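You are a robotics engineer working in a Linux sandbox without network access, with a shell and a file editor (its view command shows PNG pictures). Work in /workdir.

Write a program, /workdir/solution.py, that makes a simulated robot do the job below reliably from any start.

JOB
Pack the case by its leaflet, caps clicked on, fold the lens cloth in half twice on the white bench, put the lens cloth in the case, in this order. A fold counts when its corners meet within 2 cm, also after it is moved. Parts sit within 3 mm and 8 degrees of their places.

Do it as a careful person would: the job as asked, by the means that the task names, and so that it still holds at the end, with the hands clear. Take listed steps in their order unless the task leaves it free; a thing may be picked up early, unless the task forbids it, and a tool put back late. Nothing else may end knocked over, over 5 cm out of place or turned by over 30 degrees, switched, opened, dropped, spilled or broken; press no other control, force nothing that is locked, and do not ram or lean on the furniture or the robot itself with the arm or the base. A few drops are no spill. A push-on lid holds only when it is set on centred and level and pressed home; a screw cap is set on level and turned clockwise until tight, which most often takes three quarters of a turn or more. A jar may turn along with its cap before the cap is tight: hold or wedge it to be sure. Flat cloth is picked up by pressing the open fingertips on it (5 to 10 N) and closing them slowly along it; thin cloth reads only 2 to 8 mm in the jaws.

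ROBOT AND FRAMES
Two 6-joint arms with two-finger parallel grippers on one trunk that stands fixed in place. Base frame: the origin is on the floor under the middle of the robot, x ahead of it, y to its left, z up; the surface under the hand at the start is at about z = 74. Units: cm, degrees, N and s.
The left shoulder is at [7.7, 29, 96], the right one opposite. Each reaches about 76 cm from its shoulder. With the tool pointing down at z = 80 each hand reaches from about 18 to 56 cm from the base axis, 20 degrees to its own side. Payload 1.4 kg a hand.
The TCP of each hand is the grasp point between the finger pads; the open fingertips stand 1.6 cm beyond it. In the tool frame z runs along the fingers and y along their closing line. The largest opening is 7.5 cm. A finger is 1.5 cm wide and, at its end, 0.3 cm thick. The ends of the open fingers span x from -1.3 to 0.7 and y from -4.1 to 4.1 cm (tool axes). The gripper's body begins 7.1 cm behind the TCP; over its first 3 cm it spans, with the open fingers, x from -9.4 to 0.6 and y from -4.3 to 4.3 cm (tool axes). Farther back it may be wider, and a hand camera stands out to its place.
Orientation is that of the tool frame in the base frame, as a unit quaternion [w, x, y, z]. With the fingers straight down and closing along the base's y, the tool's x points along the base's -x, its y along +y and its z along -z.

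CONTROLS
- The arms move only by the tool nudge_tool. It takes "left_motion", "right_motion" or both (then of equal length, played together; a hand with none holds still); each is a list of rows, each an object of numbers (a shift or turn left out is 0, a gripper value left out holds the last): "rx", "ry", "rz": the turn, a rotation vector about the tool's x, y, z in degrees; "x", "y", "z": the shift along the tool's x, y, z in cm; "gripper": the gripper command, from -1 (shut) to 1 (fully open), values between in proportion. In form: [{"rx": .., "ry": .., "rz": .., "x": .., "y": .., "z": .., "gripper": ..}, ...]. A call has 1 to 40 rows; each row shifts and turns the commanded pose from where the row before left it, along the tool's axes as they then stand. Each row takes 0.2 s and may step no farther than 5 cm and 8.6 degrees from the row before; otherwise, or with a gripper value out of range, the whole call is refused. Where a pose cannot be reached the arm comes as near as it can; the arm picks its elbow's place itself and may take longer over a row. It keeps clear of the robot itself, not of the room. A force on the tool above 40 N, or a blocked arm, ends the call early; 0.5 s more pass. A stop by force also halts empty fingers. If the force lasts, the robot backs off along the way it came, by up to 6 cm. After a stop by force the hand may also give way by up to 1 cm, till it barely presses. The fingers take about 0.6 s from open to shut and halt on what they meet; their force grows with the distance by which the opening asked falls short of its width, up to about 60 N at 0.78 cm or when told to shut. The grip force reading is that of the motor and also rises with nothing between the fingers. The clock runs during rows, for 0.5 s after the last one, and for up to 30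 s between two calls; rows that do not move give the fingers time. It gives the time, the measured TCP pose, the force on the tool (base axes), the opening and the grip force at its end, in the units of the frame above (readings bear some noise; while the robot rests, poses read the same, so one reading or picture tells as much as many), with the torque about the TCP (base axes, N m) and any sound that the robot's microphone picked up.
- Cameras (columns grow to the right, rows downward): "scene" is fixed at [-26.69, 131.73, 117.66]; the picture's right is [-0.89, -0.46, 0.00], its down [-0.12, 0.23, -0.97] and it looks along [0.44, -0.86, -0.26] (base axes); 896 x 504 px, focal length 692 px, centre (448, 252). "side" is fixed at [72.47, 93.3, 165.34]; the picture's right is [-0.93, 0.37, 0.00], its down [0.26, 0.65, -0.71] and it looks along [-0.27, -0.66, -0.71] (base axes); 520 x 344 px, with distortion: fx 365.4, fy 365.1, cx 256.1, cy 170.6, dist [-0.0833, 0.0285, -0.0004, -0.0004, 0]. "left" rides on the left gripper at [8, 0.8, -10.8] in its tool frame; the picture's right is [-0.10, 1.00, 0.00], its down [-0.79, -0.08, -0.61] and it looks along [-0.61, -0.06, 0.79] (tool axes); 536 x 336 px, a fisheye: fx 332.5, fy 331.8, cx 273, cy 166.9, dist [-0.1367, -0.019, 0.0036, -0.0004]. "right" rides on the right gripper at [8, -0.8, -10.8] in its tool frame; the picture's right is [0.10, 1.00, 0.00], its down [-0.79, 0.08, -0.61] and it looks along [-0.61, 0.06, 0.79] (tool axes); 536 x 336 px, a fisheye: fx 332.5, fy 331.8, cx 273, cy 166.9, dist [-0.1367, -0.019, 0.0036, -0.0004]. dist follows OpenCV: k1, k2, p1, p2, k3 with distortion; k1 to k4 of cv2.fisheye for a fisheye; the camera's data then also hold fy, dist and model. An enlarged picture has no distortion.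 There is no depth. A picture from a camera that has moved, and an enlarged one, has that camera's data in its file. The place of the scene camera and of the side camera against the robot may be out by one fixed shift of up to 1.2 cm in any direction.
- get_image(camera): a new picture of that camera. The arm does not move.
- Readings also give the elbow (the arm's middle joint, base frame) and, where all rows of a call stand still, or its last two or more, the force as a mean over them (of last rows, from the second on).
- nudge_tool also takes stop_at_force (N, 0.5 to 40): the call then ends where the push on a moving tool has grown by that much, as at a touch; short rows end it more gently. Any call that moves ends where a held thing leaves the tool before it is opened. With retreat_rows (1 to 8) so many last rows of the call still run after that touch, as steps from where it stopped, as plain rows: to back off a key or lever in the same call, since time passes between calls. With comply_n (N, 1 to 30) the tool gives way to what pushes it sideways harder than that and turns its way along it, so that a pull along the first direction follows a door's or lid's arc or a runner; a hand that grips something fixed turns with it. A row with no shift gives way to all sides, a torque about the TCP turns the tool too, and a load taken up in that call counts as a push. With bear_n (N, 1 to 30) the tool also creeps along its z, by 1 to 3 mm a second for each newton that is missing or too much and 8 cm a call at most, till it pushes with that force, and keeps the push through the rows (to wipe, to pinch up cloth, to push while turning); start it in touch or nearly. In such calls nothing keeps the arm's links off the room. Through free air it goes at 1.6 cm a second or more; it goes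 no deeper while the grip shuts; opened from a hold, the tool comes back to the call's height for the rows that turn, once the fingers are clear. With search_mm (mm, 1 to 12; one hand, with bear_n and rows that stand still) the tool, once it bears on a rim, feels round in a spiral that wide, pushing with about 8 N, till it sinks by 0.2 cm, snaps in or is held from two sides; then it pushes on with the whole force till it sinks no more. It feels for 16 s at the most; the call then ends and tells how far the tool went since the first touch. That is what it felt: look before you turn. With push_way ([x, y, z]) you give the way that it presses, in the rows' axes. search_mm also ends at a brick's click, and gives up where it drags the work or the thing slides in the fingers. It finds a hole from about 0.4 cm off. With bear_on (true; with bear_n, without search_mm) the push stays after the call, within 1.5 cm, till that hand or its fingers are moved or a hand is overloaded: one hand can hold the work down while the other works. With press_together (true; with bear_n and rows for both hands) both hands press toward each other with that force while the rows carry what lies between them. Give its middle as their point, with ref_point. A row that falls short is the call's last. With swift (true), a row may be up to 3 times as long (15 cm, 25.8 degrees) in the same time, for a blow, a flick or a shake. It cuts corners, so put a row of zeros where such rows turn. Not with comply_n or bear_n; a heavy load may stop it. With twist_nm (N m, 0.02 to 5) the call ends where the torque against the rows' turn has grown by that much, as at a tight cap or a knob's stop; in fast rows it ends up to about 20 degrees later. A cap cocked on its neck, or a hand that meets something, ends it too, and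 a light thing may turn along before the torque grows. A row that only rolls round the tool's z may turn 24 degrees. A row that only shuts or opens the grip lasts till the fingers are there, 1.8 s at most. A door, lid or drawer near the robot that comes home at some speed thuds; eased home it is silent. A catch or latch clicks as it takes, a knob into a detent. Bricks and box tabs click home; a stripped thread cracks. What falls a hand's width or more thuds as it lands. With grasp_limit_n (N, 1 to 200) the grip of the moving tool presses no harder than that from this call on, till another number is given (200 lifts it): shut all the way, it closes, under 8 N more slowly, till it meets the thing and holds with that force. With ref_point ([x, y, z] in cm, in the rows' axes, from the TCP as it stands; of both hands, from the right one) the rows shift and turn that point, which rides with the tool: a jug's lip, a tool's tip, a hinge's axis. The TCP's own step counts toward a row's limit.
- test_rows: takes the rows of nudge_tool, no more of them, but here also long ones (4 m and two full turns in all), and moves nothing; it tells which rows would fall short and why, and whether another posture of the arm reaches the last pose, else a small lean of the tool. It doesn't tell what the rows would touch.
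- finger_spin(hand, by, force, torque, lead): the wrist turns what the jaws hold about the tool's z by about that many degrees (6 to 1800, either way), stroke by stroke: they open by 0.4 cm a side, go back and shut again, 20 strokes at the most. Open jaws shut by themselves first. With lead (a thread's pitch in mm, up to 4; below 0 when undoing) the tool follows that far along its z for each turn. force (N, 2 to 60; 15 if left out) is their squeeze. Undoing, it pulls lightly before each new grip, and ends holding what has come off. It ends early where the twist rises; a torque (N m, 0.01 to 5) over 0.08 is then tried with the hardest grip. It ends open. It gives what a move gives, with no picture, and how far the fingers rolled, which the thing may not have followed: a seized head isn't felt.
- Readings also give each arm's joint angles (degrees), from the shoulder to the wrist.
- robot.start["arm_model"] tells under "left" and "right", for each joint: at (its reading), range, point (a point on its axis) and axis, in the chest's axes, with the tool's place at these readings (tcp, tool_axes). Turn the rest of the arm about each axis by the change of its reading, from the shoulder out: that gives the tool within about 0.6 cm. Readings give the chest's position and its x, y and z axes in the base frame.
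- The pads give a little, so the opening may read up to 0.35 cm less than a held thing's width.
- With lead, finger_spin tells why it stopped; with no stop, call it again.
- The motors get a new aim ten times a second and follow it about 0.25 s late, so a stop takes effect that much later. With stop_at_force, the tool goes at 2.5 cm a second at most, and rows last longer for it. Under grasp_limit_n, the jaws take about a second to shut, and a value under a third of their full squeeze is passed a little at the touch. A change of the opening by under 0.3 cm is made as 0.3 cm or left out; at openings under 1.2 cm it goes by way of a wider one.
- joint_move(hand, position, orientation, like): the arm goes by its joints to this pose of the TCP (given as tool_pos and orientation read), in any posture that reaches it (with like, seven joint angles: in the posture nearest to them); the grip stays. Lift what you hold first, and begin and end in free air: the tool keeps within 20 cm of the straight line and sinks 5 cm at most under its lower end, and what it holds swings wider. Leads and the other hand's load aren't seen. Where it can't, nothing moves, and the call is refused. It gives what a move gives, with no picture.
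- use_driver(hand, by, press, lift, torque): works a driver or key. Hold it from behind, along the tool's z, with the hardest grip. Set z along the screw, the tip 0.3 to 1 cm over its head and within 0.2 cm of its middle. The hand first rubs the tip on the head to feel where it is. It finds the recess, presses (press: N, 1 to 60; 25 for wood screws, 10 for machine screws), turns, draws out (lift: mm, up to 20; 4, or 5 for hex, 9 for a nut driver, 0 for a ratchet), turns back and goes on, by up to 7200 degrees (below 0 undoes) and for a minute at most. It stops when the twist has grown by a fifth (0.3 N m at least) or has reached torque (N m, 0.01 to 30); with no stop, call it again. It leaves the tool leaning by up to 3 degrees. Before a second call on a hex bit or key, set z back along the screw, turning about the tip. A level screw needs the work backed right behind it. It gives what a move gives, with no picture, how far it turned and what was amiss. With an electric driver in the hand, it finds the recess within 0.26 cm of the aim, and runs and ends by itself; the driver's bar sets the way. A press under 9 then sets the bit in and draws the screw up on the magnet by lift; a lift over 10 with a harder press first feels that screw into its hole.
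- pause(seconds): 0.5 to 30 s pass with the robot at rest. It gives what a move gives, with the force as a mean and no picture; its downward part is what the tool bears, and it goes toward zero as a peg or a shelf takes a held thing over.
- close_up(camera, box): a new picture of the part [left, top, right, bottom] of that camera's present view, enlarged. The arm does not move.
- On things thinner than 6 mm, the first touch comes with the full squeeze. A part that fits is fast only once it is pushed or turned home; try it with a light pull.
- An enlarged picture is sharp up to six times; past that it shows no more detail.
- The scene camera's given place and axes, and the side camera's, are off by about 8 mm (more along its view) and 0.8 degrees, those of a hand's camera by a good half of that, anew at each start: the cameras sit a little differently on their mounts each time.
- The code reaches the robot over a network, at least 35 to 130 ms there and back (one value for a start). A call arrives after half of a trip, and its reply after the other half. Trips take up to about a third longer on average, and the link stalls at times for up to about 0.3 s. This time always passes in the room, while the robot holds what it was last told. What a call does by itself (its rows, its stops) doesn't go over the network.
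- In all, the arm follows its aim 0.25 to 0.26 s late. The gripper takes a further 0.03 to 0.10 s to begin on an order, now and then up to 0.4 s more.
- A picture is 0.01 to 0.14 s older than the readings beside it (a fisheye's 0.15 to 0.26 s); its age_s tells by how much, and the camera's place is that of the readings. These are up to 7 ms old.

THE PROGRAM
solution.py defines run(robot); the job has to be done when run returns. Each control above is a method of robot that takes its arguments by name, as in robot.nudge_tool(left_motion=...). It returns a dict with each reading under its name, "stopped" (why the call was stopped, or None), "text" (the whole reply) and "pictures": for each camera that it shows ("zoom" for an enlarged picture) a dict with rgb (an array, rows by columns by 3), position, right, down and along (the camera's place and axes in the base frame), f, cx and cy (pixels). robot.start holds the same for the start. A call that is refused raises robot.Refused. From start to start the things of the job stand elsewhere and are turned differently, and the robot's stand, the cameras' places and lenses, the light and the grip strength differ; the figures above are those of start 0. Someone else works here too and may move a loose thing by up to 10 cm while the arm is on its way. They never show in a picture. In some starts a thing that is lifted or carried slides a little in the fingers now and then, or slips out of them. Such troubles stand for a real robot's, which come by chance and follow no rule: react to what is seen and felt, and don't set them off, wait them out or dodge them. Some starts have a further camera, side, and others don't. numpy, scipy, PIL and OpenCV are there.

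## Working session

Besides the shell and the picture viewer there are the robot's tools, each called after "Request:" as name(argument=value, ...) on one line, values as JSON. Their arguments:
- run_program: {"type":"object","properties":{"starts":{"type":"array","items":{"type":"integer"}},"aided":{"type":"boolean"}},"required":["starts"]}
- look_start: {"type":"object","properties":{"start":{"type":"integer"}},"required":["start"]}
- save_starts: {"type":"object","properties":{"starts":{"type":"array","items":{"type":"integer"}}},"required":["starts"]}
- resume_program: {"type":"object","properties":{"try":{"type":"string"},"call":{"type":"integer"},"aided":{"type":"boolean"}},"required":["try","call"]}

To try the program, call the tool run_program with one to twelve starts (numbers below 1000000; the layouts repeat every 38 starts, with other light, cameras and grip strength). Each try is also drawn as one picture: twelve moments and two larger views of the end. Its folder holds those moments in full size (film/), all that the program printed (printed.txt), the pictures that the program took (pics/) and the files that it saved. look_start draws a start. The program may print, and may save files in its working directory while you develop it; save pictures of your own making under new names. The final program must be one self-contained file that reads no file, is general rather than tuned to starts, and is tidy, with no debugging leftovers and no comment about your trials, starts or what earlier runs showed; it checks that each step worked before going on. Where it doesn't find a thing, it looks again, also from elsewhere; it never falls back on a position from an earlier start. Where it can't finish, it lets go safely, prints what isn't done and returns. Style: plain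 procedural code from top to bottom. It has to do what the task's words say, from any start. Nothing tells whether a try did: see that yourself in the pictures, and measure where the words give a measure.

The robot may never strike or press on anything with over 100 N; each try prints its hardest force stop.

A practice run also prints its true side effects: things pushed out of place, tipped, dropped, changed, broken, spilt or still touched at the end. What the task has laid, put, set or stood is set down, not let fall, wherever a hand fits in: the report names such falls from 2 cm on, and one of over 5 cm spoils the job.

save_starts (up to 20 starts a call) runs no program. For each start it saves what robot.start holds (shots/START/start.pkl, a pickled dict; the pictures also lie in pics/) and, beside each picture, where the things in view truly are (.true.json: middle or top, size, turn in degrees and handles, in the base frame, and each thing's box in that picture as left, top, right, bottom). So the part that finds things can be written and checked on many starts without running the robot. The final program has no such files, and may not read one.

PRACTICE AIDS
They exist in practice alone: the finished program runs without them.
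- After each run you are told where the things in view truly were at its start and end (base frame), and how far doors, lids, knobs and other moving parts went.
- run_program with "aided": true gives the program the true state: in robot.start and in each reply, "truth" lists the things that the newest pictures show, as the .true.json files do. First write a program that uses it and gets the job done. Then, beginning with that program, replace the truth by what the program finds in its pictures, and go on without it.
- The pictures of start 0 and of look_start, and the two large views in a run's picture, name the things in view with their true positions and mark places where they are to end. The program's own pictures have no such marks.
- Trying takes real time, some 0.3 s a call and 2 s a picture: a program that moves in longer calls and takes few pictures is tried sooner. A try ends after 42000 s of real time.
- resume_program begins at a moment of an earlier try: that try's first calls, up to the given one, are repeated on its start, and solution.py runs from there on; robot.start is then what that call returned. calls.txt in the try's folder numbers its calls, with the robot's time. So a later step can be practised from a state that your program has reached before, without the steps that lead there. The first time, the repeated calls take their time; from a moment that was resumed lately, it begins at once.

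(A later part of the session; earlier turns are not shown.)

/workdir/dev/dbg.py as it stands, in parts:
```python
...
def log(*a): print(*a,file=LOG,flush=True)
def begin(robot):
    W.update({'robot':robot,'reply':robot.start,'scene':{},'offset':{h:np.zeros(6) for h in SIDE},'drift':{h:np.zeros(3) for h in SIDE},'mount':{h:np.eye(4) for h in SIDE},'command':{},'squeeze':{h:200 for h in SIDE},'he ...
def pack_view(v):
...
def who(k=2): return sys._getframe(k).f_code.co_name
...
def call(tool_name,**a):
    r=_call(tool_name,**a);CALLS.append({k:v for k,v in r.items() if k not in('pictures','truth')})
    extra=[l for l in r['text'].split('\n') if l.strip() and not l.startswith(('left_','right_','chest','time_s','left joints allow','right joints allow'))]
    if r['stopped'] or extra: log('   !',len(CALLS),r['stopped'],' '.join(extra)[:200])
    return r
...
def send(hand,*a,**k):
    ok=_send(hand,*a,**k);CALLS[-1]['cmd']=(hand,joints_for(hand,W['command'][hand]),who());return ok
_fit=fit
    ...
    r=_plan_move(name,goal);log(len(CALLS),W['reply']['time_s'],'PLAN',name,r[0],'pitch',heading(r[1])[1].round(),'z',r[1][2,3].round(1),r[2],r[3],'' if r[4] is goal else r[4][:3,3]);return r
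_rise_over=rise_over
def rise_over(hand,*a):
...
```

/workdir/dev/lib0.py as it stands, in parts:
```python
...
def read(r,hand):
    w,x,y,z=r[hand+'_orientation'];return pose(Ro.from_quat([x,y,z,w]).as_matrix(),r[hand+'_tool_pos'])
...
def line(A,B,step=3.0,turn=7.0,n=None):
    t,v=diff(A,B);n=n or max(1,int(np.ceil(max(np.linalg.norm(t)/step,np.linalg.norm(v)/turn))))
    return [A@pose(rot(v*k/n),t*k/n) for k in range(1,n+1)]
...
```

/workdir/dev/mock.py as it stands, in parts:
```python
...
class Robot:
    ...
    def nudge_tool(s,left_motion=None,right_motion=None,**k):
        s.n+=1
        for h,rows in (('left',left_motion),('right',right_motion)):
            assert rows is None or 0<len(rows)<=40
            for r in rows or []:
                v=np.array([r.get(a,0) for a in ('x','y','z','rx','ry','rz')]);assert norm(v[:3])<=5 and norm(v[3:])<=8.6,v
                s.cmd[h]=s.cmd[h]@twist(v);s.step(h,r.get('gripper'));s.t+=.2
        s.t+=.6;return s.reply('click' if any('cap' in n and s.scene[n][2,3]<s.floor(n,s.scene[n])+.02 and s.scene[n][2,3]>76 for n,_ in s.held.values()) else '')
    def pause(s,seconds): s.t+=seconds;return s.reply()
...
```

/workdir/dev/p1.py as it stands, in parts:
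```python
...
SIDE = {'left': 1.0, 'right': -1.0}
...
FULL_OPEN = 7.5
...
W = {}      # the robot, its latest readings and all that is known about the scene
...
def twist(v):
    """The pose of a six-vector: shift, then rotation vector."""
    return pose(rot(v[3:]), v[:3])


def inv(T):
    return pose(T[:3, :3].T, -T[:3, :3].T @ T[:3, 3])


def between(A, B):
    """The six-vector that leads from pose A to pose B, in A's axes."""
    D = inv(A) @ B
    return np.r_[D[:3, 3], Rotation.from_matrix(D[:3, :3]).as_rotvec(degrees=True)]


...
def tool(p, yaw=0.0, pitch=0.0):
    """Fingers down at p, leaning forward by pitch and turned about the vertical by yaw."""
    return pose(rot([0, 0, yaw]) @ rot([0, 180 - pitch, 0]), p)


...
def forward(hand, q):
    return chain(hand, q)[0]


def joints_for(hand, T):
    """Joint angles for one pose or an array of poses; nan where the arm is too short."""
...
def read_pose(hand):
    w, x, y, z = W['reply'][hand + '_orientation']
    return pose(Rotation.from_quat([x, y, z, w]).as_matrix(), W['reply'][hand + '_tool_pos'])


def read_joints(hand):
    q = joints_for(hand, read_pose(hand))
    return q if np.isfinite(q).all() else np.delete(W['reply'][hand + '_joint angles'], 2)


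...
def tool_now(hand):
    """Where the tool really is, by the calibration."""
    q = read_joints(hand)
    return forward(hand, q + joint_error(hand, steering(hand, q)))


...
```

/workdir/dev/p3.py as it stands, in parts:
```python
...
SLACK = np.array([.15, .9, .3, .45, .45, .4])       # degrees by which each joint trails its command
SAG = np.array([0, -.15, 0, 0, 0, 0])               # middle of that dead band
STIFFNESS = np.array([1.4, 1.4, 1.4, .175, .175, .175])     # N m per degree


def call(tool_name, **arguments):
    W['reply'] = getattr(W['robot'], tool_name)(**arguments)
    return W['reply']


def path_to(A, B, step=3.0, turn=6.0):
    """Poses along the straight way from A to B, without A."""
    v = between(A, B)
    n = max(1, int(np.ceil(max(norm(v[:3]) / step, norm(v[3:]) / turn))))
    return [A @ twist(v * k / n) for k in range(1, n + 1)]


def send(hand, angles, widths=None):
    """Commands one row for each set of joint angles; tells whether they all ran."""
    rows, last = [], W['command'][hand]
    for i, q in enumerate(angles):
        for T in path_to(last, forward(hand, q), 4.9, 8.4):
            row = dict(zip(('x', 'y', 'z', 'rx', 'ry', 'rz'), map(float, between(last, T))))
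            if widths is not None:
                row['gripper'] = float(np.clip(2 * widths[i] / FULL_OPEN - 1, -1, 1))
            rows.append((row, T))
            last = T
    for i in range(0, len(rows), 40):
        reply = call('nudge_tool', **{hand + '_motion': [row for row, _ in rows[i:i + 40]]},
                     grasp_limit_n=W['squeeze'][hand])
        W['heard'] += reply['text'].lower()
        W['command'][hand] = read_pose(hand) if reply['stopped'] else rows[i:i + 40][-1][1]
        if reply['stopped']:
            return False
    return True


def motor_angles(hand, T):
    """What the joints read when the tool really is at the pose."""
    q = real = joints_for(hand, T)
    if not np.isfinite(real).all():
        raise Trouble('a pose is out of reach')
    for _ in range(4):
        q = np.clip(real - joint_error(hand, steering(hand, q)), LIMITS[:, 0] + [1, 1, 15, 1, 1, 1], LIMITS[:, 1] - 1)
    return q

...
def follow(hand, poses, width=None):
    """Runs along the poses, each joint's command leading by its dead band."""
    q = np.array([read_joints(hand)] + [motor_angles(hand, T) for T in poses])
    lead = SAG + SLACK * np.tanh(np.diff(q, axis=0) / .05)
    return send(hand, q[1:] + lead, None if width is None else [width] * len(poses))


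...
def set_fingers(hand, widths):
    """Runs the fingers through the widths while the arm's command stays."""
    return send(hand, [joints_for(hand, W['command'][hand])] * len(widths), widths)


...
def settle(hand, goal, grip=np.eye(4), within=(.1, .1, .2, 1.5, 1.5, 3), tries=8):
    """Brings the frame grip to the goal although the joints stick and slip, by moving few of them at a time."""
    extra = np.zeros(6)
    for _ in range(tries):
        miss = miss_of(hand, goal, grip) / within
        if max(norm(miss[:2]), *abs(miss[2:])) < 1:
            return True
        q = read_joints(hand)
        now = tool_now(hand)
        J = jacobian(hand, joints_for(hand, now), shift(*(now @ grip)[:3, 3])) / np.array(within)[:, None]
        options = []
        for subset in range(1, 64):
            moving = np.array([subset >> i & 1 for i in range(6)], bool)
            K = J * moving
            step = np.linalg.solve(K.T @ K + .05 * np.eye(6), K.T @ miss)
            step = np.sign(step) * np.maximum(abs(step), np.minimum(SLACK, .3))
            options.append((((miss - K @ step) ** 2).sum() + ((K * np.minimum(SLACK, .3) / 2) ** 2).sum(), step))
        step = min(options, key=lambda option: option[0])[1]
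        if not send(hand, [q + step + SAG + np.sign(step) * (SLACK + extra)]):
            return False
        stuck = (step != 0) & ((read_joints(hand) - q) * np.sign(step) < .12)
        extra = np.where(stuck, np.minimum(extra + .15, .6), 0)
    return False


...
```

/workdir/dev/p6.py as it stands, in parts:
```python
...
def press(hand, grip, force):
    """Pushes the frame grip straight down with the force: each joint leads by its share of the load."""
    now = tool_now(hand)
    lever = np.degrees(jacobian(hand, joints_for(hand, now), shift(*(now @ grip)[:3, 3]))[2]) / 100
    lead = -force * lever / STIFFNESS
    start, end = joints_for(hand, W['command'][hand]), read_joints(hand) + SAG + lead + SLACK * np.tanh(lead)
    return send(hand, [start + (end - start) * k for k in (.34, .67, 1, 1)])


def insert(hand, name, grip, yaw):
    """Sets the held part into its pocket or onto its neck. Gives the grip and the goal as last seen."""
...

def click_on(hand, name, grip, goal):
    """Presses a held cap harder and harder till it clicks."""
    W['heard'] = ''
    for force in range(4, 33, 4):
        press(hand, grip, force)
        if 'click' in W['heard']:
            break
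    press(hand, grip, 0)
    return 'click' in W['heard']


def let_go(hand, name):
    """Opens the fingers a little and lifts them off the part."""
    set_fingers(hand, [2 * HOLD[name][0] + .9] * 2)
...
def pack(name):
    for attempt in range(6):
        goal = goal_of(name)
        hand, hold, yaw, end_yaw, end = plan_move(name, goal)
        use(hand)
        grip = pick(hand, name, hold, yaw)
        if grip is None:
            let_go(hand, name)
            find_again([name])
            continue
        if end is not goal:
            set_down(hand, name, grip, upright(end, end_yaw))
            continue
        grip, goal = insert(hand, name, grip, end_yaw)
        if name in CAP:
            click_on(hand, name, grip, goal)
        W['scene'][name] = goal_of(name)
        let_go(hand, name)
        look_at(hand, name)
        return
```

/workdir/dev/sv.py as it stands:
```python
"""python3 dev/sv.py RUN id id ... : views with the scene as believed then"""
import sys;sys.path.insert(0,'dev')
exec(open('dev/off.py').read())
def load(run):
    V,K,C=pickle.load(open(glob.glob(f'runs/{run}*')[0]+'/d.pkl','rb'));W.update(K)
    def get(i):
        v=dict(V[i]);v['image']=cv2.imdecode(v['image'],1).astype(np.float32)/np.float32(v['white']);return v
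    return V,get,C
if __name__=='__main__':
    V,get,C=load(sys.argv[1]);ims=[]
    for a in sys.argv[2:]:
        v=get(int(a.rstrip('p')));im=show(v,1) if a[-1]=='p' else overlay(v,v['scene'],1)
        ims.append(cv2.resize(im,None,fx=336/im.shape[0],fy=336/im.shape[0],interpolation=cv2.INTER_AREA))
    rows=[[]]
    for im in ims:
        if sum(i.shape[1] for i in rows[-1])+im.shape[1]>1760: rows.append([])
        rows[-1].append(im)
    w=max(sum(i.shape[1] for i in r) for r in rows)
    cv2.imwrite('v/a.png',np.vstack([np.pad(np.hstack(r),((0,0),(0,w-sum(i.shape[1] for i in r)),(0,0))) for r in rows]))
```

```bash
cd /workdir; cat > dev/t28.py <<'E'
import sys;sys.path.insert(0,'dev')
exec(open('dev/sv.py').read().split('if __name__')[0])
V,get,C=load(sys.argv[1]);lo,hi=int(sys.argv[2]),int(sys.argv[3]);st=int(sys.argv[4]) if sys.argv[4:] else 1
prev=None
for i,c in enumerate(C):
    if not c or 'cmd' not in c: continue
    h,q,w=c['cmd'];W['reply']=c;r=read_joints(h)
    if lo<=i<hi and i%st==0: print(i,h[0],w[:6],'cmd-read',q-r,'moved',(r-prev if prev is not None else 0),np.array(c[h+'_wrist_force']).round(0),r[:3].round())
    prev=r
E
python3 dev/t28.py 019_start3 75 112; python3 dev/t28.py 019_start3 0 460 14
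```

```text
75 r settle cmd-read [-0.25 -0.16 -0.06 -0.58 -0.15  0.14] moved [-0.05  0.01  0.06 -0.3   0.15  0.62] [1. 0. 0.] [  8.  17. 143.]
76 r set_fi cmd-read [-0.25 -0.12 -0.11 -0.34 -0.08  0.01] moved [-0.   -0.04  0.05 -0.25 -0.07  0.13] [1. 2. 0.] [  8.  17. 143.]
77 r follow cmd-read [ 0.07 -0.75 -0.94  0.47  0.17  0.03] moved [-0.07 -3.06  0.02  3.37 -0.17 -0.03] [-0.  1. -4.] [  8.  14. 143.]
80 r follow cmd-read [-0.12  1.02 -0.09 -0.6  -0.47 -0.5 ] moved [ 25.63  27.93 -52.1   23.92  -0.61  -4.08] [0. 0. 2.] [34. 42. 91.]
83 r settle cmd-read [-0.04  0.9  -1.19  0.06 -0.03 -0.17] moved [ 0.04  0.94  0.02 -0.06  0.03  1.21] [-7. -6.  1.] [34. 43. 91.]
84 r settle cmd-read [-0.05 -0.03 -1.13 -0.1   0.01 -0.75] moved [ 0.05 -0.12 -0.09  0.1  -0.01 -0.21] [-2. -1. -2.] [34. 43. 91.]
85 r settle cmd-read [ 0.03 -0.18 -0.08 -0.66  0.09 -0.38] moved [-0.03  0.03  0.08 -0.8  -0.09 -0.67] [4. 1. 1.] [34. 43. 91.]
86 r follow cmd-read [-0.19  1.09 -1.47  0.4  -0.62 -0.74] moved [-0.06  0.6  -0.54  1.49 -0.28 -0.39] [-4. -3.  1.] [34. 43. 90.]
87 r settle cmd-read [-0.11 -0.11 -0.59  0.01 -0.24 -0.33] moved [ 0.11 -0.04  0.59 -1.98  0.24  0.33] [ 3.  2. -2.] [34. 43. 91.]
88 r settle cmd-read [ 0.03 -1.05 -0.35 -0.01  0.07 -0.54] moved [-0.03 -0.46  0.35  0.01 -0.07 -0.39] [10.  5. -3.] [34. 43. 91.]
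89 r settle cmd-read [-0.01 -0.19 -0.43 -0.53 -0.03 -0.12] moved [ 0.01  0.04  0.43 -0.48  0.03  0.12] [ 2. -0. -0.] [34. 43. 91.]
90 r settle cmd-read [ 0.02 -1.14 -0.42 -0.27  0.06 -0.4 ] moved [-0.02 -0.21  0.42 -0.71 -0.06 -0.3 ] [ 8.  5. -1.] [34. 43. 92.]
91 r settle cmd-read [ 0.01 -0.2  -0.12 -0.83 -0.03 -0.13] moved [-0.01  0.05  0.12 -0.15  0.03  0.13] [1. 1. 1.] [34. 43. 92.]
92 r settle cmd-read [ 0.03 -1.13 -0.33 -0.21  0.01  0.06] moved [-0.03 -0.27  0.33 -0.55 -0.01 -0.06] [ 8.  6. -3.] [34. 42. 92.]
93 r settle cmd-read [ 0.01 -1.24 -0.25  0.02  0.06  0.32] moved [-0.01 -0.17  0.25 -0.02 -0.06  0.38] [ 3.  1. -1.] [34. 42. 93.]
94 r settle cmd-read [-0.08 -0.17 -0.35 -0.41 -0.09 -0.03] moved [ 0.08  0.02  0.35 -0.62  0.09  0.03] [ 2.  2. -0.] [34. 42. 93.]
97 r settle cmd-read [-0.08 -0.16 -0.44 -0.11 -0.   -0.5 ] moved [ 0.08  0.01  0.44 -1.    0.   -0.7 ] [-0. -2.  1.] [34. 42. 93.]
98 r settle cmd-read [ 0.02 -0.94 -0.72  0.56  0.08 -0.45] moved [-0.02 -0.5   0.72 -0.56 -0.08 -0.67] [ 4.  3. -3.] [34. 42. 94.]
99 r settle cmd-read [ 0.02 -0.36 -0.13 -0.46  0.01 -0.57] moved [-0.02  0.21  0.13 -0.44 -0.01 -0.13] [2. 2. 2.] [34. 42. 94.]
100 r settle cmd-read [ 0.05 -1.19 -0.19 -0.09  0.11 -0.09] moved [-0.05 -0.32  0.19  0.09 -0.11  0.09] [ 0.  0. -1.] [34. 42. 94.]
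101 r settle cmd-read [ 0.02 -0.19 -0.4  -0.03 -0.02 -0.06] moved [-0.02  0.04  0.4  -0.93  0.02  0.06] [ 5.  3. -1.] [34. 42. 95.]
102 r settle cmd-read [-0.11 -1.14 -0.12  0.02 -0.17  0.26] moved [ 0.11 -0.22  0.12 -0.02  0.17  0.44] [ 5.  3. -3.] [34. 42. 95.]
103 r settle cmd-read [ 0.22 -0.93 -0.57 -0.08  0.28 -0.35] moved [-0.22 -0.42  0.57  0.08 -0.28 -0.64] [-3. -2. -1.] [34. 41. 95.]
104 r settle cmd-read [-0.03  1.26 -1.5   0.72 -0.09  0.29] moved [ 0.03  0.69 -1.89  2.74  0.09  0.99] [-2. -0. -0.] [34. 42. 94.]
105 r follow cmd-read [-0.19  1.8  -1.6   1.25 -0.75 -0.15] moved [-0.03  2.74 -1.3  -1.83 -0.02  0.06] [-5. -4.  3.] [34. 45. 92.]
106 r set_fi cmd-read [-0.21  1.76 -1.54  1.11 -0.71 -0.07] moved [ 0.03  0.04 -0.07  0.14 -0.04 -0.07] [-6. -3.  2.] [34. 45. 92.]
107 r follow cmd-read [-0.16 -0.64 -0.13  0.95 -0.2  -0.18] moved [-0.13 -8.18  5.16  2.55 -0.09 -0.25] [ 4.  3. -2.] [34. 36. 97.]
110 r follow cmd-read [ 0.04  0.3  -0.64 -0.01 -0.24  0.11] moved [-42.4  -25.51  23.3   12.62   2.72   7.22] [-3.  1. -2.] [ -9.  11. 121.]
28 l follow cmd-read [ 0.3   0.03  0.04  0.06 -0.52  0.29] moved [  3.24  13.65 -32.04  52.79 -11.8   34.83] [-1.  2. -1.] [48. 34. 74.]
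42 r set_fi cmd-read [ 0.    0.34 -0.11 -0.02  0.56 -0.18] moved [-0.07  0.19  0.54 -0.73 -0.01 -0.07] [-2. -2.  2.] [ 31.  19. 134.]
70 r follow cmd-read [-0.15  0.64  0.11 -0.34 -0.08 -0.1 ] moved [ 0.09  8.94 -2.09 -6.85  0.09  0.3 ] [-0.  0.  3.] [  8.  15. 142.]
84 r settle cmd-read [-0.05 -0.03 -1.13 -0.1   0.01 -0.75] moved [ 0.05 -0.12 -0.09  0.1  -0.01 -0.21] [-2. -1. -2.] [34. 43. 91.]
98 r settle cmd-read [ 0.02 -0.94 -0.72  0.56  0.08 -0.45] moved [-0.02 -0.5   0.72 -0.56 -0.08 -0.67] [ 4.  3. -3.] [34. 42. 94.]
126 r settle cmd-read [ 0.25  0.63  0.09 -1.04  0.    0.07] moved [ 0.16  0.49 -0.09  0.07 -0.   -0.07] [-0. -1.  0.] [25. 50. 70.]
140 r settle cmd-read [-0.02  1.46 -2.07  0.96  0.08 -0.35] moved [ 0.02  0.52 -1.24  2.09 -0.08 -0.84] [-4. -1.  0.] [25. 48. 76.]
168 r settle cmd-read [-0.49  0.95 -0.44  0.19 -0.1  -0.52] moved [-0.08  0.52  0.44 -0.19  0.1  -0.18] [7. 5. 0.] [30. 65. 42.]
182 r settle cmd-read [-0.08  1.6  -2.46  0.69 -0.04 -0.34] moved [ 0.08 -0.37  0.66 -0.69  0.04 -1.25] [1. 1. 1.] [30. 62. 49.]
210 r settle cmd-read [-0.31  1.11 -0.15 -0.37 -0.02 -0.04] moved [-0.18  0.25  0.15 -0.64  0.02  0.04] [-6. -2.  2.] [22. 59. 52.]
224 r settle cmd-read [-0.05 -1.05 -0.45  0.9  -0.13 -0.05] moved [ 0.05 -0.3   0.45  0.47  0.13  0.05] [ 9.  3. -2.] [22. 57. 58.]
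238 r follow cmd-read [ 0.16  1.44  0.09 -1.69  0.1   0.21] moved [  4.21  15.59   6.5  -23.09   1.47   4.13] [-0. -0.  3.] [ -1.  -5. 155.]
252 r set_fi cmd-read [ 0.2  -0.26  0.15 -1.01  0.09  0.22] moved [ 0.15  0.09 -0.15  0.18  0.05 -0.11] [ 2. -0. -0.] [ -0.  -3. 157.]
266 r settle cmd-read [-0.01 -0.2  -1.4  -0.15 -0.47 -0.79] moved [ 0.01  0.05 -0.16  0.15 -0.9  -1.16] [ 1.  1. -1.] [29. 63. 47.]
294 r settle cmd-read [ 0.03 -0.11 -1.86  0.89 -0.01 -0.37] moved [-0.03 -0.04  0.41 -0.89  0.01 -0.33] [-8. -4. -2.] [29. 63. 48.]
308 r settle cmd-read [-0.06  0.01 -1.4   0.45 -0.07  0.38] moved [ 0.06 -0.16  0.76 -0.45  0.07  0.78] [10.  7. -0.] [29. 62. 50.]
322 r follow cmd-read [-0.3   0.67 -1.27  0.65 -0.48 -0.24] moved [ 0.12  0.31 -2.22  4.29 -0.37 -0.21] [ 1. -0. -0.] [29. 65. 44.]
336 r settle cmd-read [-0.04 -0.04 -1.08  0.14 -0.18  0.11] moved [ 0.04 -0.11  0.31 -0.14  0.18  0.59] [-2. -1. -1.] [29. 62. 49.]
364 r follow cmd-read [-0.04 -0.55 -0.91  0.3  -0.08 -0.04] moved [ 0.03 -3.11  0.06  3.32  0.08  0.04] [ 2. -1. -3.] [ 19.  17. 139.]
392 r press cmd-read [-0.02  5.03  2.11  5.56 -0.07  0.07] moved [ 0.02  1.05  1.25 -1.62 -0.14 -0.07] [-4. -3. 13.] [34. 53. 76.]
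406 r settle cmd-read [ 0.21 -0.18  0.13 -1.11 -0.2  -0.33] moved [ 0.09  0.03 -0.13 -0.42  0.2  -0.37] [ 1.  0. -0.] [ 35.  24. 136.]
420 r settle cmd-read [-0.07  1.09 -0.98  0.12  0.49  0.32] moved [ 0.07  0.09  0.98 -1.83  1.15  0.66] [-9. -5.  1.] [27. 58. 55.]
434 r settle cmd-read [-0.    0.11 -1.19  0.56  0.12  0.28] moved [ 0.   -0.26  1.19 -2.13 -0.12  0.59] [ 5.  2. -0.] [27. 57. 59.]
448 r set_fi cmd-read [-0.03 -0.56  1.07 -1.24 -0.24 -0.01] moved [ 0.02 -0.07  0.11 -0.11  0.11 -0.13] [3. 1. 2.] [27. 62. 61.]
```

```bash
cd /workdir; cat > dev/t29.py <<'E'
import sys;sys.path.insert(0,'dev')
exec(open('dev/sv.py').read().split('if __name__')[0])
def data(run,hi=9999):
    V,get,C=load(run);prev={};R=[]
    for i,c in enumerate(C[:hi]):
        if not c or 'cmd' not in c: continue
        h,q,w=c['cmd'];W['reply']=c;r=read_joints(h)
        if h in prev and w in('settle','follow') and not c['stopped']: R.append((h,w,q-r,r-prev[h][0],r,q-prev[h][0],i))
        prev[h]=(r,q)
    return R
if __name__=='__main__':
  for run,hi in (('019_start3',385),('019_start4',245),('018_start9',9999),('018_start12',9999),('017_start12',9999)):
    R=data(run,hi)
    for h in SIDE:
        S=[r for r in R if r[0]==h]
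        if len(S)<30: continue
        print(run,h,len(S))
        e,m,q,d=(np.array([r[k] for r in S]) for k in (2,3,4,5));st=np.array([r[1]=='settle' for r in S])
        for j in range(6):
            out=''
            for sel in (st&(m[:,j]>.15),st&(m[:,j]<-.15),~st&(m[:,j]>.5)&(m[:,j]<12),~st&(m[:,j]<-.5)&(m[:,j]>-12)):
                out+=f'  {np.mean(e[sel,j]):+.2f}±{np.std(e[sel,j]):.2f}({sel.sum():2d})' if sel.any() else ' '*16
            s=abs(m[:,j])<.1;print(j+1,out,' stuck',np.percentile(e[s,j],[2,98]))
E
python3 dev/t29.py
```

```text
019_start3 right 247
1   +0.13±0.26( 7)  -0.02±0.25( 9)  +0.11±0.16( 7)  -0.25±0.15( 4)  stuck [-0.29  0.24]
2   +0.52±0.73(20)  -0.68±0.59(51)  +1.21±0.70(27)  -0.73±0.38(17)  stuck [-1.33  1.  ]
3   -0.74±0.47(109)  -1.03±0.57(15)  -0.07±0.26(14)  -1.00±0.88(21)  stuck [-1.31  0.09]
4   +0.25±0.59(14)  +0.08±0.59(110)  +0.65±0.55(21)  -0.30±0.53(21)  stuck [-0.87  1.67]
5   +0.09±0.37(18)  +0.03±0.34( 8)  +0.08±0.20( 8)  -0.34±0.33(10)  stuck [-0.73  0.09]
6   +0.26±0.20(54)  -0.42±0.19(66)  +0.12±0.30(13)  -0.46±0.30( 8)  stuck [-0.85  0.09]
019_start4 right 99
1   +0.22±0.00( 1)  +0.08±0.17( 2)  +0.13±0.05( 6)  -0.13±0.13( 6)  stuck [-0.09  0.26]
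2   +0.48±0.56(10)  -0.66±0.56( 5)  +0.83±0.41(18)  -0.66±0.44(13)  stuck [-1.39  1.11]
3   -0.38±0.18(11)  +0.10±0.25( 6)  +0.15±0.35(24)  -0.44±0.51( 7)  stuck [-0.32  0.09]
4   -0.27±0.07( 7)  -0.42±0.38(24)  +0.38±0.56(15)  -0.67±0.41(20)  stuck [-1.03  0.04]
5   -0.08±0.13( 4)  -0.15±0.31( 6)  +0.15±0.11(10)  -0.16±0.15( 9)  stuck [-0.6   0.34]
6   +0.46±0.11(23)  -0.38±0.12( 8)  +0.17±0.15( 5)  -0.35±0.29( 7)  stuck [-0.52  0.58]
018_start9 right 142
1   +0.20±0.19( 6)  -0.02±0.23( 2)  +0.24±0.14(14)  -0.14±0.15( 8)  stuck [-0.15  0.61]
2   +0.42±0.67( 3)  +0.05±0.05( 3)  +0.75±0.29(54)  -1.00±0.40(33)  stuck [-0.24  1.15]
3   +0.47±0.24( 5)  +0.88±0.41( 3)  +0.49±0.26(25)  -0.22±0.44(36)  stuck [-0.39  0.89]
4   -0.59±0.39( 8)  -0.46±0.33( 7)  +0.45±0.24(33)  -0.75±0.29(49)  stuck [-0.95  0.09]
5   +0.60±0.09( 2)  +0.22±0.05( 2)  +0.33±0.11( 7)  -0.21±0.19(11)  stuck [-0.42  0.56]
6   +0.47±0.14( 9)  -0.13±0.17(10)  +0.09±0.17(11)  -0.05±0.24( 9)  stuck [-0.14  0.51]
018_start12 left 54
1                                   +0.05±0.18( 8)  -0.22±0.09( 4)  stuck [-0.12  0.15]
2   +0.27±0.78( 2)  +0.09±0.00( 1)  +0.51±0.40(15)  -0.83±0.63(10)  stuck [-0.22 -0.1 ]
3   +0.93±0.07( 2)  +0.14±0.00( 1)  +0.69±0.44(16)  -0.31±0.52(16)  stuck [-0.02  1.08]
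4   -0.16±0.17( 3)  -0.76±0.02( 2)  +0.56±0.31(12)  -0.84±0.57(20)  stuck [-0.03 -0.  ]
5   +0.29±0.39( 3)  -0.26±0.38( 3)  -0.04±0.31( 7)  -0.31±0.25( 9)  stuck [-0.45  0.51]
6   +0.35±0.13( 4)  -0.19±0.11( 2)  -0.05±0.39( 4)  -0.35±0.11( 4)  stuck [-0.33  0.31]
018_start12 right 101
1   +0.31±0.00( 1)  +0.30±0.12( 2)  +0.31±0.04( 6)  -0.07±0.00( 1)  stuck [-0.03  0.46]
2   -0.32±0.00( 1)  -0.32±0.49( 3)  +0.74±0.33(33)  -0.97±0.31(22)  stuck [-0.17  1.77]
3   +0.04±0.25( 2)                  +0.38±0.38(13)  -0.16±0.42(20)  stuck [-0.05  0.68]
4   -0.80±0.97( 6)  -1.09±0.76( 7)  +0.23±0.24(25)  -0.87±0.37(30)  stuck [-2.35 -0.08]
5   -0.17±0.00( 1)  -0.13±0.41( 4)  +0.21±0.11( 7)  -0.22±0.21(11)  stuck [-0.89  0.39]
6   +0.50±0.12( 6)  -0.21±0.27( 5)  -0.11±0.04( 3)  -0.23±0.18( 8)  stuck [-0.25  0.36]
017_start12 right 94
1   +0.16±0.20( 8)  -0.02±0.24( 8)  +0.08±0.05( 2)  -0.22±0.08( 2)  stuck [-0.12  0.27]
2   +0.86±0.85(11)  +0.03±0.74(17)  +0.84±0.90( 5)  +0.58±0.99( 4)  stuck [-0.24  2.06]
3   -0.08±0.45(26)  -0.10±0.75(13)  +0.36±0.61( 6)  -0.67±0.65( 6)  stuck [-0.33  1.35]
4   +0.10±0.53(12)  -0.07±0.49(26)  +0.52±0.50( 8)  -1.27±1.14( 9)  stuck [-0.78  0.09]
5   +0.11±0.41(13)  -0.34±0.39(16)  +0.34±0.00( 1)  -0.27±0.15( 9)  stuck [-0.5   0.06]
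6   +0.52±0.13(25)  -0.44±0.20(27)  +0.33±0.38( 5)  -0.49±0.21( 5)  stuck [-0.72  0.71]
```

```bash
cd /workdir; cat > dev/t30.py <<'E'
exec(open('/workdir/dev/t29.py').read().split("if __name__=='__main__':\n  for")[0])
from scipy.optimize import least_squares
for run,hi in (('019_start3',385),('019_start4',245),('018_start9',78),('018_start12',9999)):
    R=data(run,hi);V,get,C=load(run)
    for h in SIDE:
        S=[r for r in R if r[0]==h]
        if len(S)<25: continue
        e,m,q,d=(np.array([r[k] for r in S]) for k in (2,3,4,5));cmd=np.array([forward(h,a) for a in q+e]);T0=tool([28,20*SIDE[h],101]);mv=(abs(m)>.15)&(abs(m)<14)
        def res(x,use=1):
            D=T0@twist(x[:6]*use)@inv(T0);E=joints_for(h,D@cmd)-q-x[6:12]*np.sign(m)-x[12:18]
            return np.r_[E[mv],x[12:18]*3]
        a=least_squares(res,np.zeros(18),loss='soft_l1',f_scale=.3);b=least_squares(res,np.zeros(18),args=(0,),loss='soft_l1',f_scale=.3)
        W['reply']=C[0 if h=='left' else 1]
        print(run,h,'cost',a.cost.round(1),b.cost.round(1),'D',a.x[:6],'meas',between(T0,read_pose(h)),'\n    w',a.x[6:12],'sag',a.x[12:])
print(C[1]['text'])
E
python3 dev/t30.py
```

```text
019_start3 right cost 38.0 46.2 D [ 0.15 -0.03  0.04  0.21  0.43  0.02] meas [-0.41  0.15 -0.01 -0.69 -0.57 -0.11] 
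    w [0.1  0.9  0.16 0.3  0.15 0.31] sag [ 0.   -0.07  0.03  0.14 -0.04 -0.03]
019_start4 left cost 4.5 5.0 D [-0.09 -0.04 -0.08 -0.07  0.11  0.13] meas [-0.52 -0.15  0.11 -0.23 -0.8  -0.11] 
    w [0.13 0.9  0.1  0.23 0.2  0.29] sag [ 0.    0.01 -0.02 -0.07 -0.04  0.01]
019_start4 right cost 12.4 12.9 D [ 0.04 -0.01 -0.    0.19  0.09  0.07] meas [-0.33  0.18 -0.03 -0.69 -0.46 -0.34] 
    w [0.1  0.74 0.18 0.42 0.14 0.36] sag [-0.   -0.01 -0.   -0.1   0.12 -0.01]
018_start9 right cost 2.2 2.4 D [-0.06  0.08  0.   -0.06  0.1   0.17] meas [-0.42  0.19  0.03 -0.8  -0.34  0.  ] 
    w [0.16 0.78 0.3  0.51 0.29 0.19] sag [ 0.   -0.03 -0.02 -0.03 -0.    0.05]
018_start12 left cost 9.1 9.8 D [ 0.04 -0.08  0.03 -0.15 -0.04 -0.22] meas [-0.09 -0.21 -0.03  0.34  0.34 -0.  ] 
    w [0.1  0.73 0.52 0.67 0.22 0.23] sag [-0.    0.01  0.07 -0.16  0.07  0.04]
018_start12 right cost 11.5 12.5 D [-0.1  -0.1  -0.03 -0.02  0.18  0.06] meas [0.06 0.19 0.4  0.   0.8  0.11] 
    w [0.07 0.82 0.39 0.49 0.14 0.13] sag [-0.   -0.06 -0.05 -0.07 -0.04 -0.04]
time_s: 2.0
left_tool_pos: [28.06, 19.75, 101.02]
left_orientation: [-0.003, 0.001, 1.0, -0.002]
left_wrist_force: [1.7, -0.2, 1.7]
left_moment: [-0.05, -0.01, 0.02]
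left_width: 7.5
left_gripper_force: 0.0
left_joint angles: [21.0, 3.0, 0.0, 94.7, 82.5, 89.7, 20.9]
left_elbow: [9.2, 28.79, 122.39]
right_tool_pos: [27.94, -19.81, 100.6]
right_orientation: [-0.007, 0.001, 1.0, 0.0]
right_wrist_force: [-2.0, 0.3, -3.9]
right_moment: [0.03, -0.08, -0.1]
right_width: 7.5
right_gripper_force: 0.0
right_joint angles: [21.0, 3.1, 0.0, 95.7, 82.0, 89.8, 21.1]
right_elbow: [9.2, -28.8, 122.42]
chest position: [-0.0, -0.01, 96.0]
chest axes: [[1.0, 0.0, 0.0], [0.0, 1.0, 0.0], [0.0, 0.0, 1.0]]
```

```bash
cd /workdir; cat > dev/t31.py <<'E'
exec(open('/workdir/dev/t29.py').read().split("if __name__=='__main__':\n  for")[0])
D=[data(*a) for a in (('019_start3',385),('019_start4',245),('018_start9',78),('018_start12',9999))]
def score(al,af,w,k):
    E=[];E2=[]
    for R in D:
        c={h:np.zeros(6) for h in SIDE}
        for h,kind,e,m,q,d,i in R:
            x=d-c[h];p=np.sign(x)*np.maximum(abs(x)-w,0)
            if kind=='settle': E.append(m-p)
            elif abs(m).max()<12: E2.append(m-p)
            a=al if kind=='settle' else af
            c[h]=c[h]+a*np.where(abs(m)>.12,e-np.sign(m)*w-c[h],np.clip(c[h],e-w*k,e+w*k)-c[h])
    return np.sqrt(np.mean(np.square(E),0)),np.sqrt(np.mean(np.square(E2),0))
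w0=np.array([.15,.9,.3,.45,.45,.4])
for al,af,s,k in ((0,0,1,1),(.3,0,1,1),(.3,.3,1,1),(.5,.3,1,1),(.5,.5,1,1),(.8,.5,1,1),(.4,.3,.7,1),(.4,.3,.5,1),(.4,.3,1.3,1),(.4,.3,1,2),(.2,.2,1,1)):
    print(al,af,s,k,*score(al,af,w0*s,k))
for j in (1,2,3):
  A=np.array([(r[5][j],r[3][j]) for R in D[1:] for r in R if r[1]=='settle']);A=A[A[:,0].argsort()];print(j+1,' '.join(f'{a:.1f}>{b:.1f}' for a,b in A if abs(a)>.2 or abs(b)>.15))
E
python3 dev/t31.py
```

```text
0 0 1 1 [0.1  0.22 0.61 0.53 0.12 0.15] [0.12 0.43 0.6  0.48 0.16 0.16]
0.3 0 1 1 [0.08 0.25 0.34 0.41 0.13 0.15] [0.12 0.47 0.52 0.53 0.18 0.16]
0.3 0.3 1 1 [0.08 0.25 0.33 0.37 0.13 0.16] [0.11 0.45 0.51 0.47 0.18 0.17]
0.5 0.3 1 1 [0.08 0.27 0.34 0.36 0.14 0.17] [0.11 0.47 0.52 0.48 0.19 0.17]
0.5 0.5 1 1 [0.08 0.27 0.35 0.36 0.14 0.18] [0.11 0.49 0.53 0.5  0.19 0.18]
0.8 0.5 1 1 [0.08 0.3  0.38 0.38 0.16 0.19] [0.11 0.52 0.55 0.5  0.22 0.18]
0.4 0.3 0.7 1 [0.08 0.3  0.34 0.36 0.14 0.18] [0.11 0.6  0.55 0.55 0.19 0.18]
0.4 0.3 0.5 1 [0.08 0.36 0.35 0.37 0.15 0.22] [0.12 0.75 0.59 0.62 0.21 0.2 ]
0.4 0.3 1.3 1 [0.08 0.26 0.33 0.37 0.14 0.21] [0.11 0.51 0.49 0.44 0.19 0.18]
0.4 0.3 1 2 [0.08 0.3  0.33 0.37 0.13 0.16] [0.11 0.45 0.51 0.47 0.19 0.17]
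0.2 0.2 1 1 [0.08 0.25 0.33 0.38 0.13 0.15] [0.11 0.42 0.51 0.46 0.17 0.16]
2 -1.6>-0.6 -1.4>-0.4 -1.4>-0.0 -1.4>-0.1 -1.4>0.1 -1.4>-0.2 -1.3>-0.2 -1.3>-0.0 -0.2>0.2 -0.2>-0.2 -0.1>-0.2 -0.1>0.2 -0.1>0.2 -0.1>-0.2 -0.1>-0.2 -0.1>0.4 -0.1>0.2 -0.1>-0.3 -0.1>-0.2 1.0>0.2 1.0>0.1 1.1>0.4 1.2>0.3 1.2>-0.1 1.2>0.2 1.2>-0.0 1.2>0.1 1.2>0.5 1.2>0.2 1.3>0.4 1.4>0.0 1.5>0.0 1.5>0.8 1.5>0.7 1.5>0.4 1.6>0.0 1.7>0.8 1.7>-0.0 1.8>-0.0 1.8>0.0 1.8>0.0
3 -1.2>-1.3 -0.7>-0.2 -0.0>-0.2 -0.0>0.2 -0.0>0.5 -0.0>0.3 -0.0>0.5 -0.0>-0.2 -0.0>-0.2 -0.0>0.3 -0.0>0.3 -0.0>0.8 -0.0>0.3 -0.0>0.2 0.0>-0.4 0.0>0.2 0.0>0.2 0.0>-0.2 0.0>-0.4 0.0>0.3 0.0>0.7 0.0>-0.4 0.0>0.2 0.0>-0.5 0.6>-0.1 0.8>0.5 1.0>0.7 1.1>0.8 1.1>-0.1 1.2>0.3 1.7>0.7
4 -2.5>-0.2 -2.5>-0.4 -2.4>-0.0 -2.3>0.3 -2.2>0.0 -2.1>0.0 -2.1>0.0 -2.0>-0.1 -1.7>-0.9 -1.4>-0.1 -1.3>-0.8 -1.3>0.2 -1.3>-0.5 -1.3>-0.4 -1.3>-0.6 -1.2>0.3 -1.2>-0.7 -1.2>-0.6 -1.2>-0.8 -1.1>-0.2 -1.1>-0.1 -1.1>-0.1 -1.1>-0.3 -1.1>-0.6 -1.1>-0.1 -1.1>-0.0 -1.0>-0.2 -1.0>-0.3 -1.0>-0.3 -1.0>-0.8 -1.0>-0.2 -1.0>-0.4 -1.0>-0.4 -1.0>-1.0 -1.0>-0.4 -1.0>0.1 -0.9>-0.1 -0.9>-0.1 -0.9>-0.3 -0.9>0.0 -0.9>-0.4 -0.9>0.0 -0.9>0.0 -0.9>-0.3 -0.8>-0.2 -0.8>0.3 -0.8>0.0 -0.8>0.3 -0.8>-0.2 -0.7>-0.6 -0.7>-0.2 -0.7>-0.4 -0.7>-0.2 -0.7>-0.8 -0.7>-0.0 -0.7>-0.4 -0.7>-0.0 -0.0>0.6 -0.0>0.2 -0.0>-0.2 -0.0>0.3 0.0>0.3 0.0>0.2 0.0>-0.2 0.0>0.3 0.0>0.4 0.0>0.4 0.0>0.2 0.0>0.3 0.0>0.2 0.0>0.3 0.0>-0.2 0.0>0.2 0.0>-0.2 0.0>-0.4 0.8>0.2 0.8>0.5 1.3>1.2
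```

```bash
cd /workdir; cat > dev/ed.py <<'E'
import sys
class F:
    def __init__(s,p): s.p='/workdir/dev/'+p;s.t=open(s.p).read()
    def rep(s,a,b):
        assert s.t.count(a)==1,(s.t.count(a),a)
        s.t=s.t.replace(a,b);open(s.p,'w').write(s.t)
    def fn(s,name,new):
        a=s.t.index('def %s('%name);b=s.t.find('\n\n\n',a);b=len(s.t) if b<0 else b
        s.t=s.t[:a]+new.strip('\n')+(s.t[b:] or '\n');open(s.p,'w').write(s.t)
    def add(s,new): s.t=s.t.rstrip('\n')+'\n\n\n'+new.strip('\n')+'\n\n\n';open(s.p,'w').write(s.t)
E
cd dev; python3 - <<'E'
from ed import F
f=F('p3.py')
f.rep("SAG = np.array([0, -.15, 0, 0, 0, 0])               # middle of that dead band\n","")
f.fn('send','''
def send(hand, angles, widths=None):
    """Commands one row for each set of joint angles; tells whether they all ran."""
    rows, last = [], W['command'][hand]
    for i, q in enumerate(angles):
        for T in path_to(last, forward(hand, q), 4.9, 8.4):
            row = dict(zip(('x', 'y', 'z', 'rx', 'ry', 'rz'), map(float, between(last, T))))
            if widths is not None:
                row['gripper'] = float(np.clip(2 * widths[i] / FULL_OPEN - 1, -1, 1))
            rows.append((row, T))
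            last = T
    for i in range(0, len(rows), 40):
        reply = call('nudge_tool', **{hand + '_motion': [row for row, _ in rows[i:i + 40]]},
                     grasp_limit_n=W['squeeze'][hand])
        W['command'][hand] = rows[i:i + 40][-1][1]
        if reply['stopped']:
            anchor(hand, read_pose(hand))
            return False
    return True


def learn_sag(hand, before):
    """Updates the middle of each joint's dead band from a move in free air that began at these angles."""
    q, sag = read_joints(hand), W['sag'][hand]
    lag = joints_for(hand, W['command'][hand]) - q
    found = np.where(abs(q - before) > .12, lag - SLACK * np.sign(q - before), np.clip(sag, lag - SLACK, lag + SLACK))
    W['sag'][hand] = np.clip(sag + .3 * np.nan_to_num(found - sag), -1.5, 1.5)
''')
f.fn('anchor','''
def anchor(hand, command):
    """Commands a pose by the joints, after which the commanded pose is known exactly."""
    call('joint_move', hand=hand, position=command[:3, 3].tolist(),
         orientation=np.roll(Rotation.from_matrix(command[:3, :3]).as_quat(), 1).tolist())
    W['command'][hand] = command
''')
f.fn('call','''
def call(tool_name, **arguments):
    W['reply'] = getattr(W['robot'], tool_name)(**arguments)
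    W['heard'] += ' '.join(line for line in W['reply']['text'].split('\\n') if line.startswith('heard'))
    return W['reply']
''')
f.rep("lead = SAG + SLACK","lead = W['sag'][hand] + SLACK")
f.rep("""[q + step + SAG + np.sign(step) * (SLACK + extra)]):
            return False
""","""[q + step + W['sag'][hand] + np.sign(step) * (SLACK + extra)]):
            return False
        learn_sag(hand, q)
""")
f.rep("np.minimum(extra + .15, .6)","np.minimum(extra + .1, .6)")
f=F('p6.py')
f.rep("read_joints(hand) + SAG + lead","read_joints(hand) + W['sag'][hand] + lead")
f.fn('click_on','''
def click_on(hand, name, grip, goal):
    """Presses a held cap harder and harder till it snaps on."""
    W['squeeze'][hand] = 35
    set_fingers(hand, [0])
    see_held(hand, name, grip, goal_of)
    for force in range(4, 33, 4):
        if 'snap' in W['heard'] or not press(hand, grip, force):
            break
    press(hand, grip, 0)
    see_held(hand, name, grip, goal_of)
    return 'snap' in W['heard']
''')
f.rep("        grip, goal = insert(hand, name, grip, end_yaw)\n","        W['heard'] = ''\n        grip, goal = insert(hand, name, grip, end_yaw)\n")
f=F('dbg.py')
f.rep("'command':{},","'command':{},'sag':{h:np.zeros(6) for h in SIDE},")
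f.rep("'left joints allow','right joints allow'","'left joints allow','right joints allow','stops so far'")
f.rep("l.startswith(('left_'","l.startswith(('left joints','right joints','left_'") if 0 else None
f.t=f.t.replace("CALLS[-1]['cmd']","next(c for c in CALLS[::-1] if c)['cmd']")
f.rep("_rise_over=rise_over","""_see_held=see_held
def see_held(hand,name,grip,goal_from):
    g,goal=_see_held(hand,name,grip,goal_from);P=tool_now(hand)@g;log('   held-goal',P[:3,3]-goal[:3,3],'tilt',np.degrees(P[:2,2]),np.degrees(goal[:2,2]),who());return g,goal
_rise_over=rise_over""")
E
grep -n "joints allow" dbg.py | head -3; python3 - <<'E'
import pickle
V,K,C=pickle.load(open('/workdir/runs/019_start4/d.pkl','rb'))
print(repr(C[249]['text'][-300:]))
E
./mk.sh p1.py p2.py p3.py p4.py p5.py p6.py dbg.py x4.py; sed -i "s/s.reply('click' if/s.reply('heard: snap' if/" mock.py;  python3 mock.py 12; tail -5 /tmp/mock/log.txt
```

```text
18:    extra=[l for l in r['text'].split('\n') if l.strip() and not l.startswith(('left_','right_','chest','time_s','left joints allow','right joints allow','stops so far'))]
"ripper_force: 9.6\nright_joint angles: [30.1, 43.1, 0.0, 90.9, 25.2, 88.3, 0.0]\nright_elbow: [23.27, -20.01, 115.29]\nright joints allow a turn about the tool's z of: [120.0, -120.0]\nchest position: [-0.03, -0.0, 95.99]\nchest axes: [[1.0, 0.0, 0.0002], [0.0, 1.0, 0.0], [-0.0002, 0.0, 1.0]]\nheard: snap"
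MOCK 12 done 117 calls 233 s sim 50 s real
   press 0 [-0.03 -0.01 -0.  ] [-0.02  0.06  0.  ] F [0. 0. 0.] [0. 0. 0.]
   fit v131 cleaner cap 1.00 205 [ 0.01  0.    0.   -0.    0.03  0.  ] see_held
   fit v131 case 1.00 134 [-0.03 -0.03  0.01  0.   -0.   -0.  ] see_held
   fit v131 cleaner 0.99 271 [-0.04  0.01 -0.01  0.09 -0.05  0.  ] see_held
   held-goal [-0.08 -0.03 -0.04] tilt [0.26 0.1 ] [-0.05 -0.09] click_on
```

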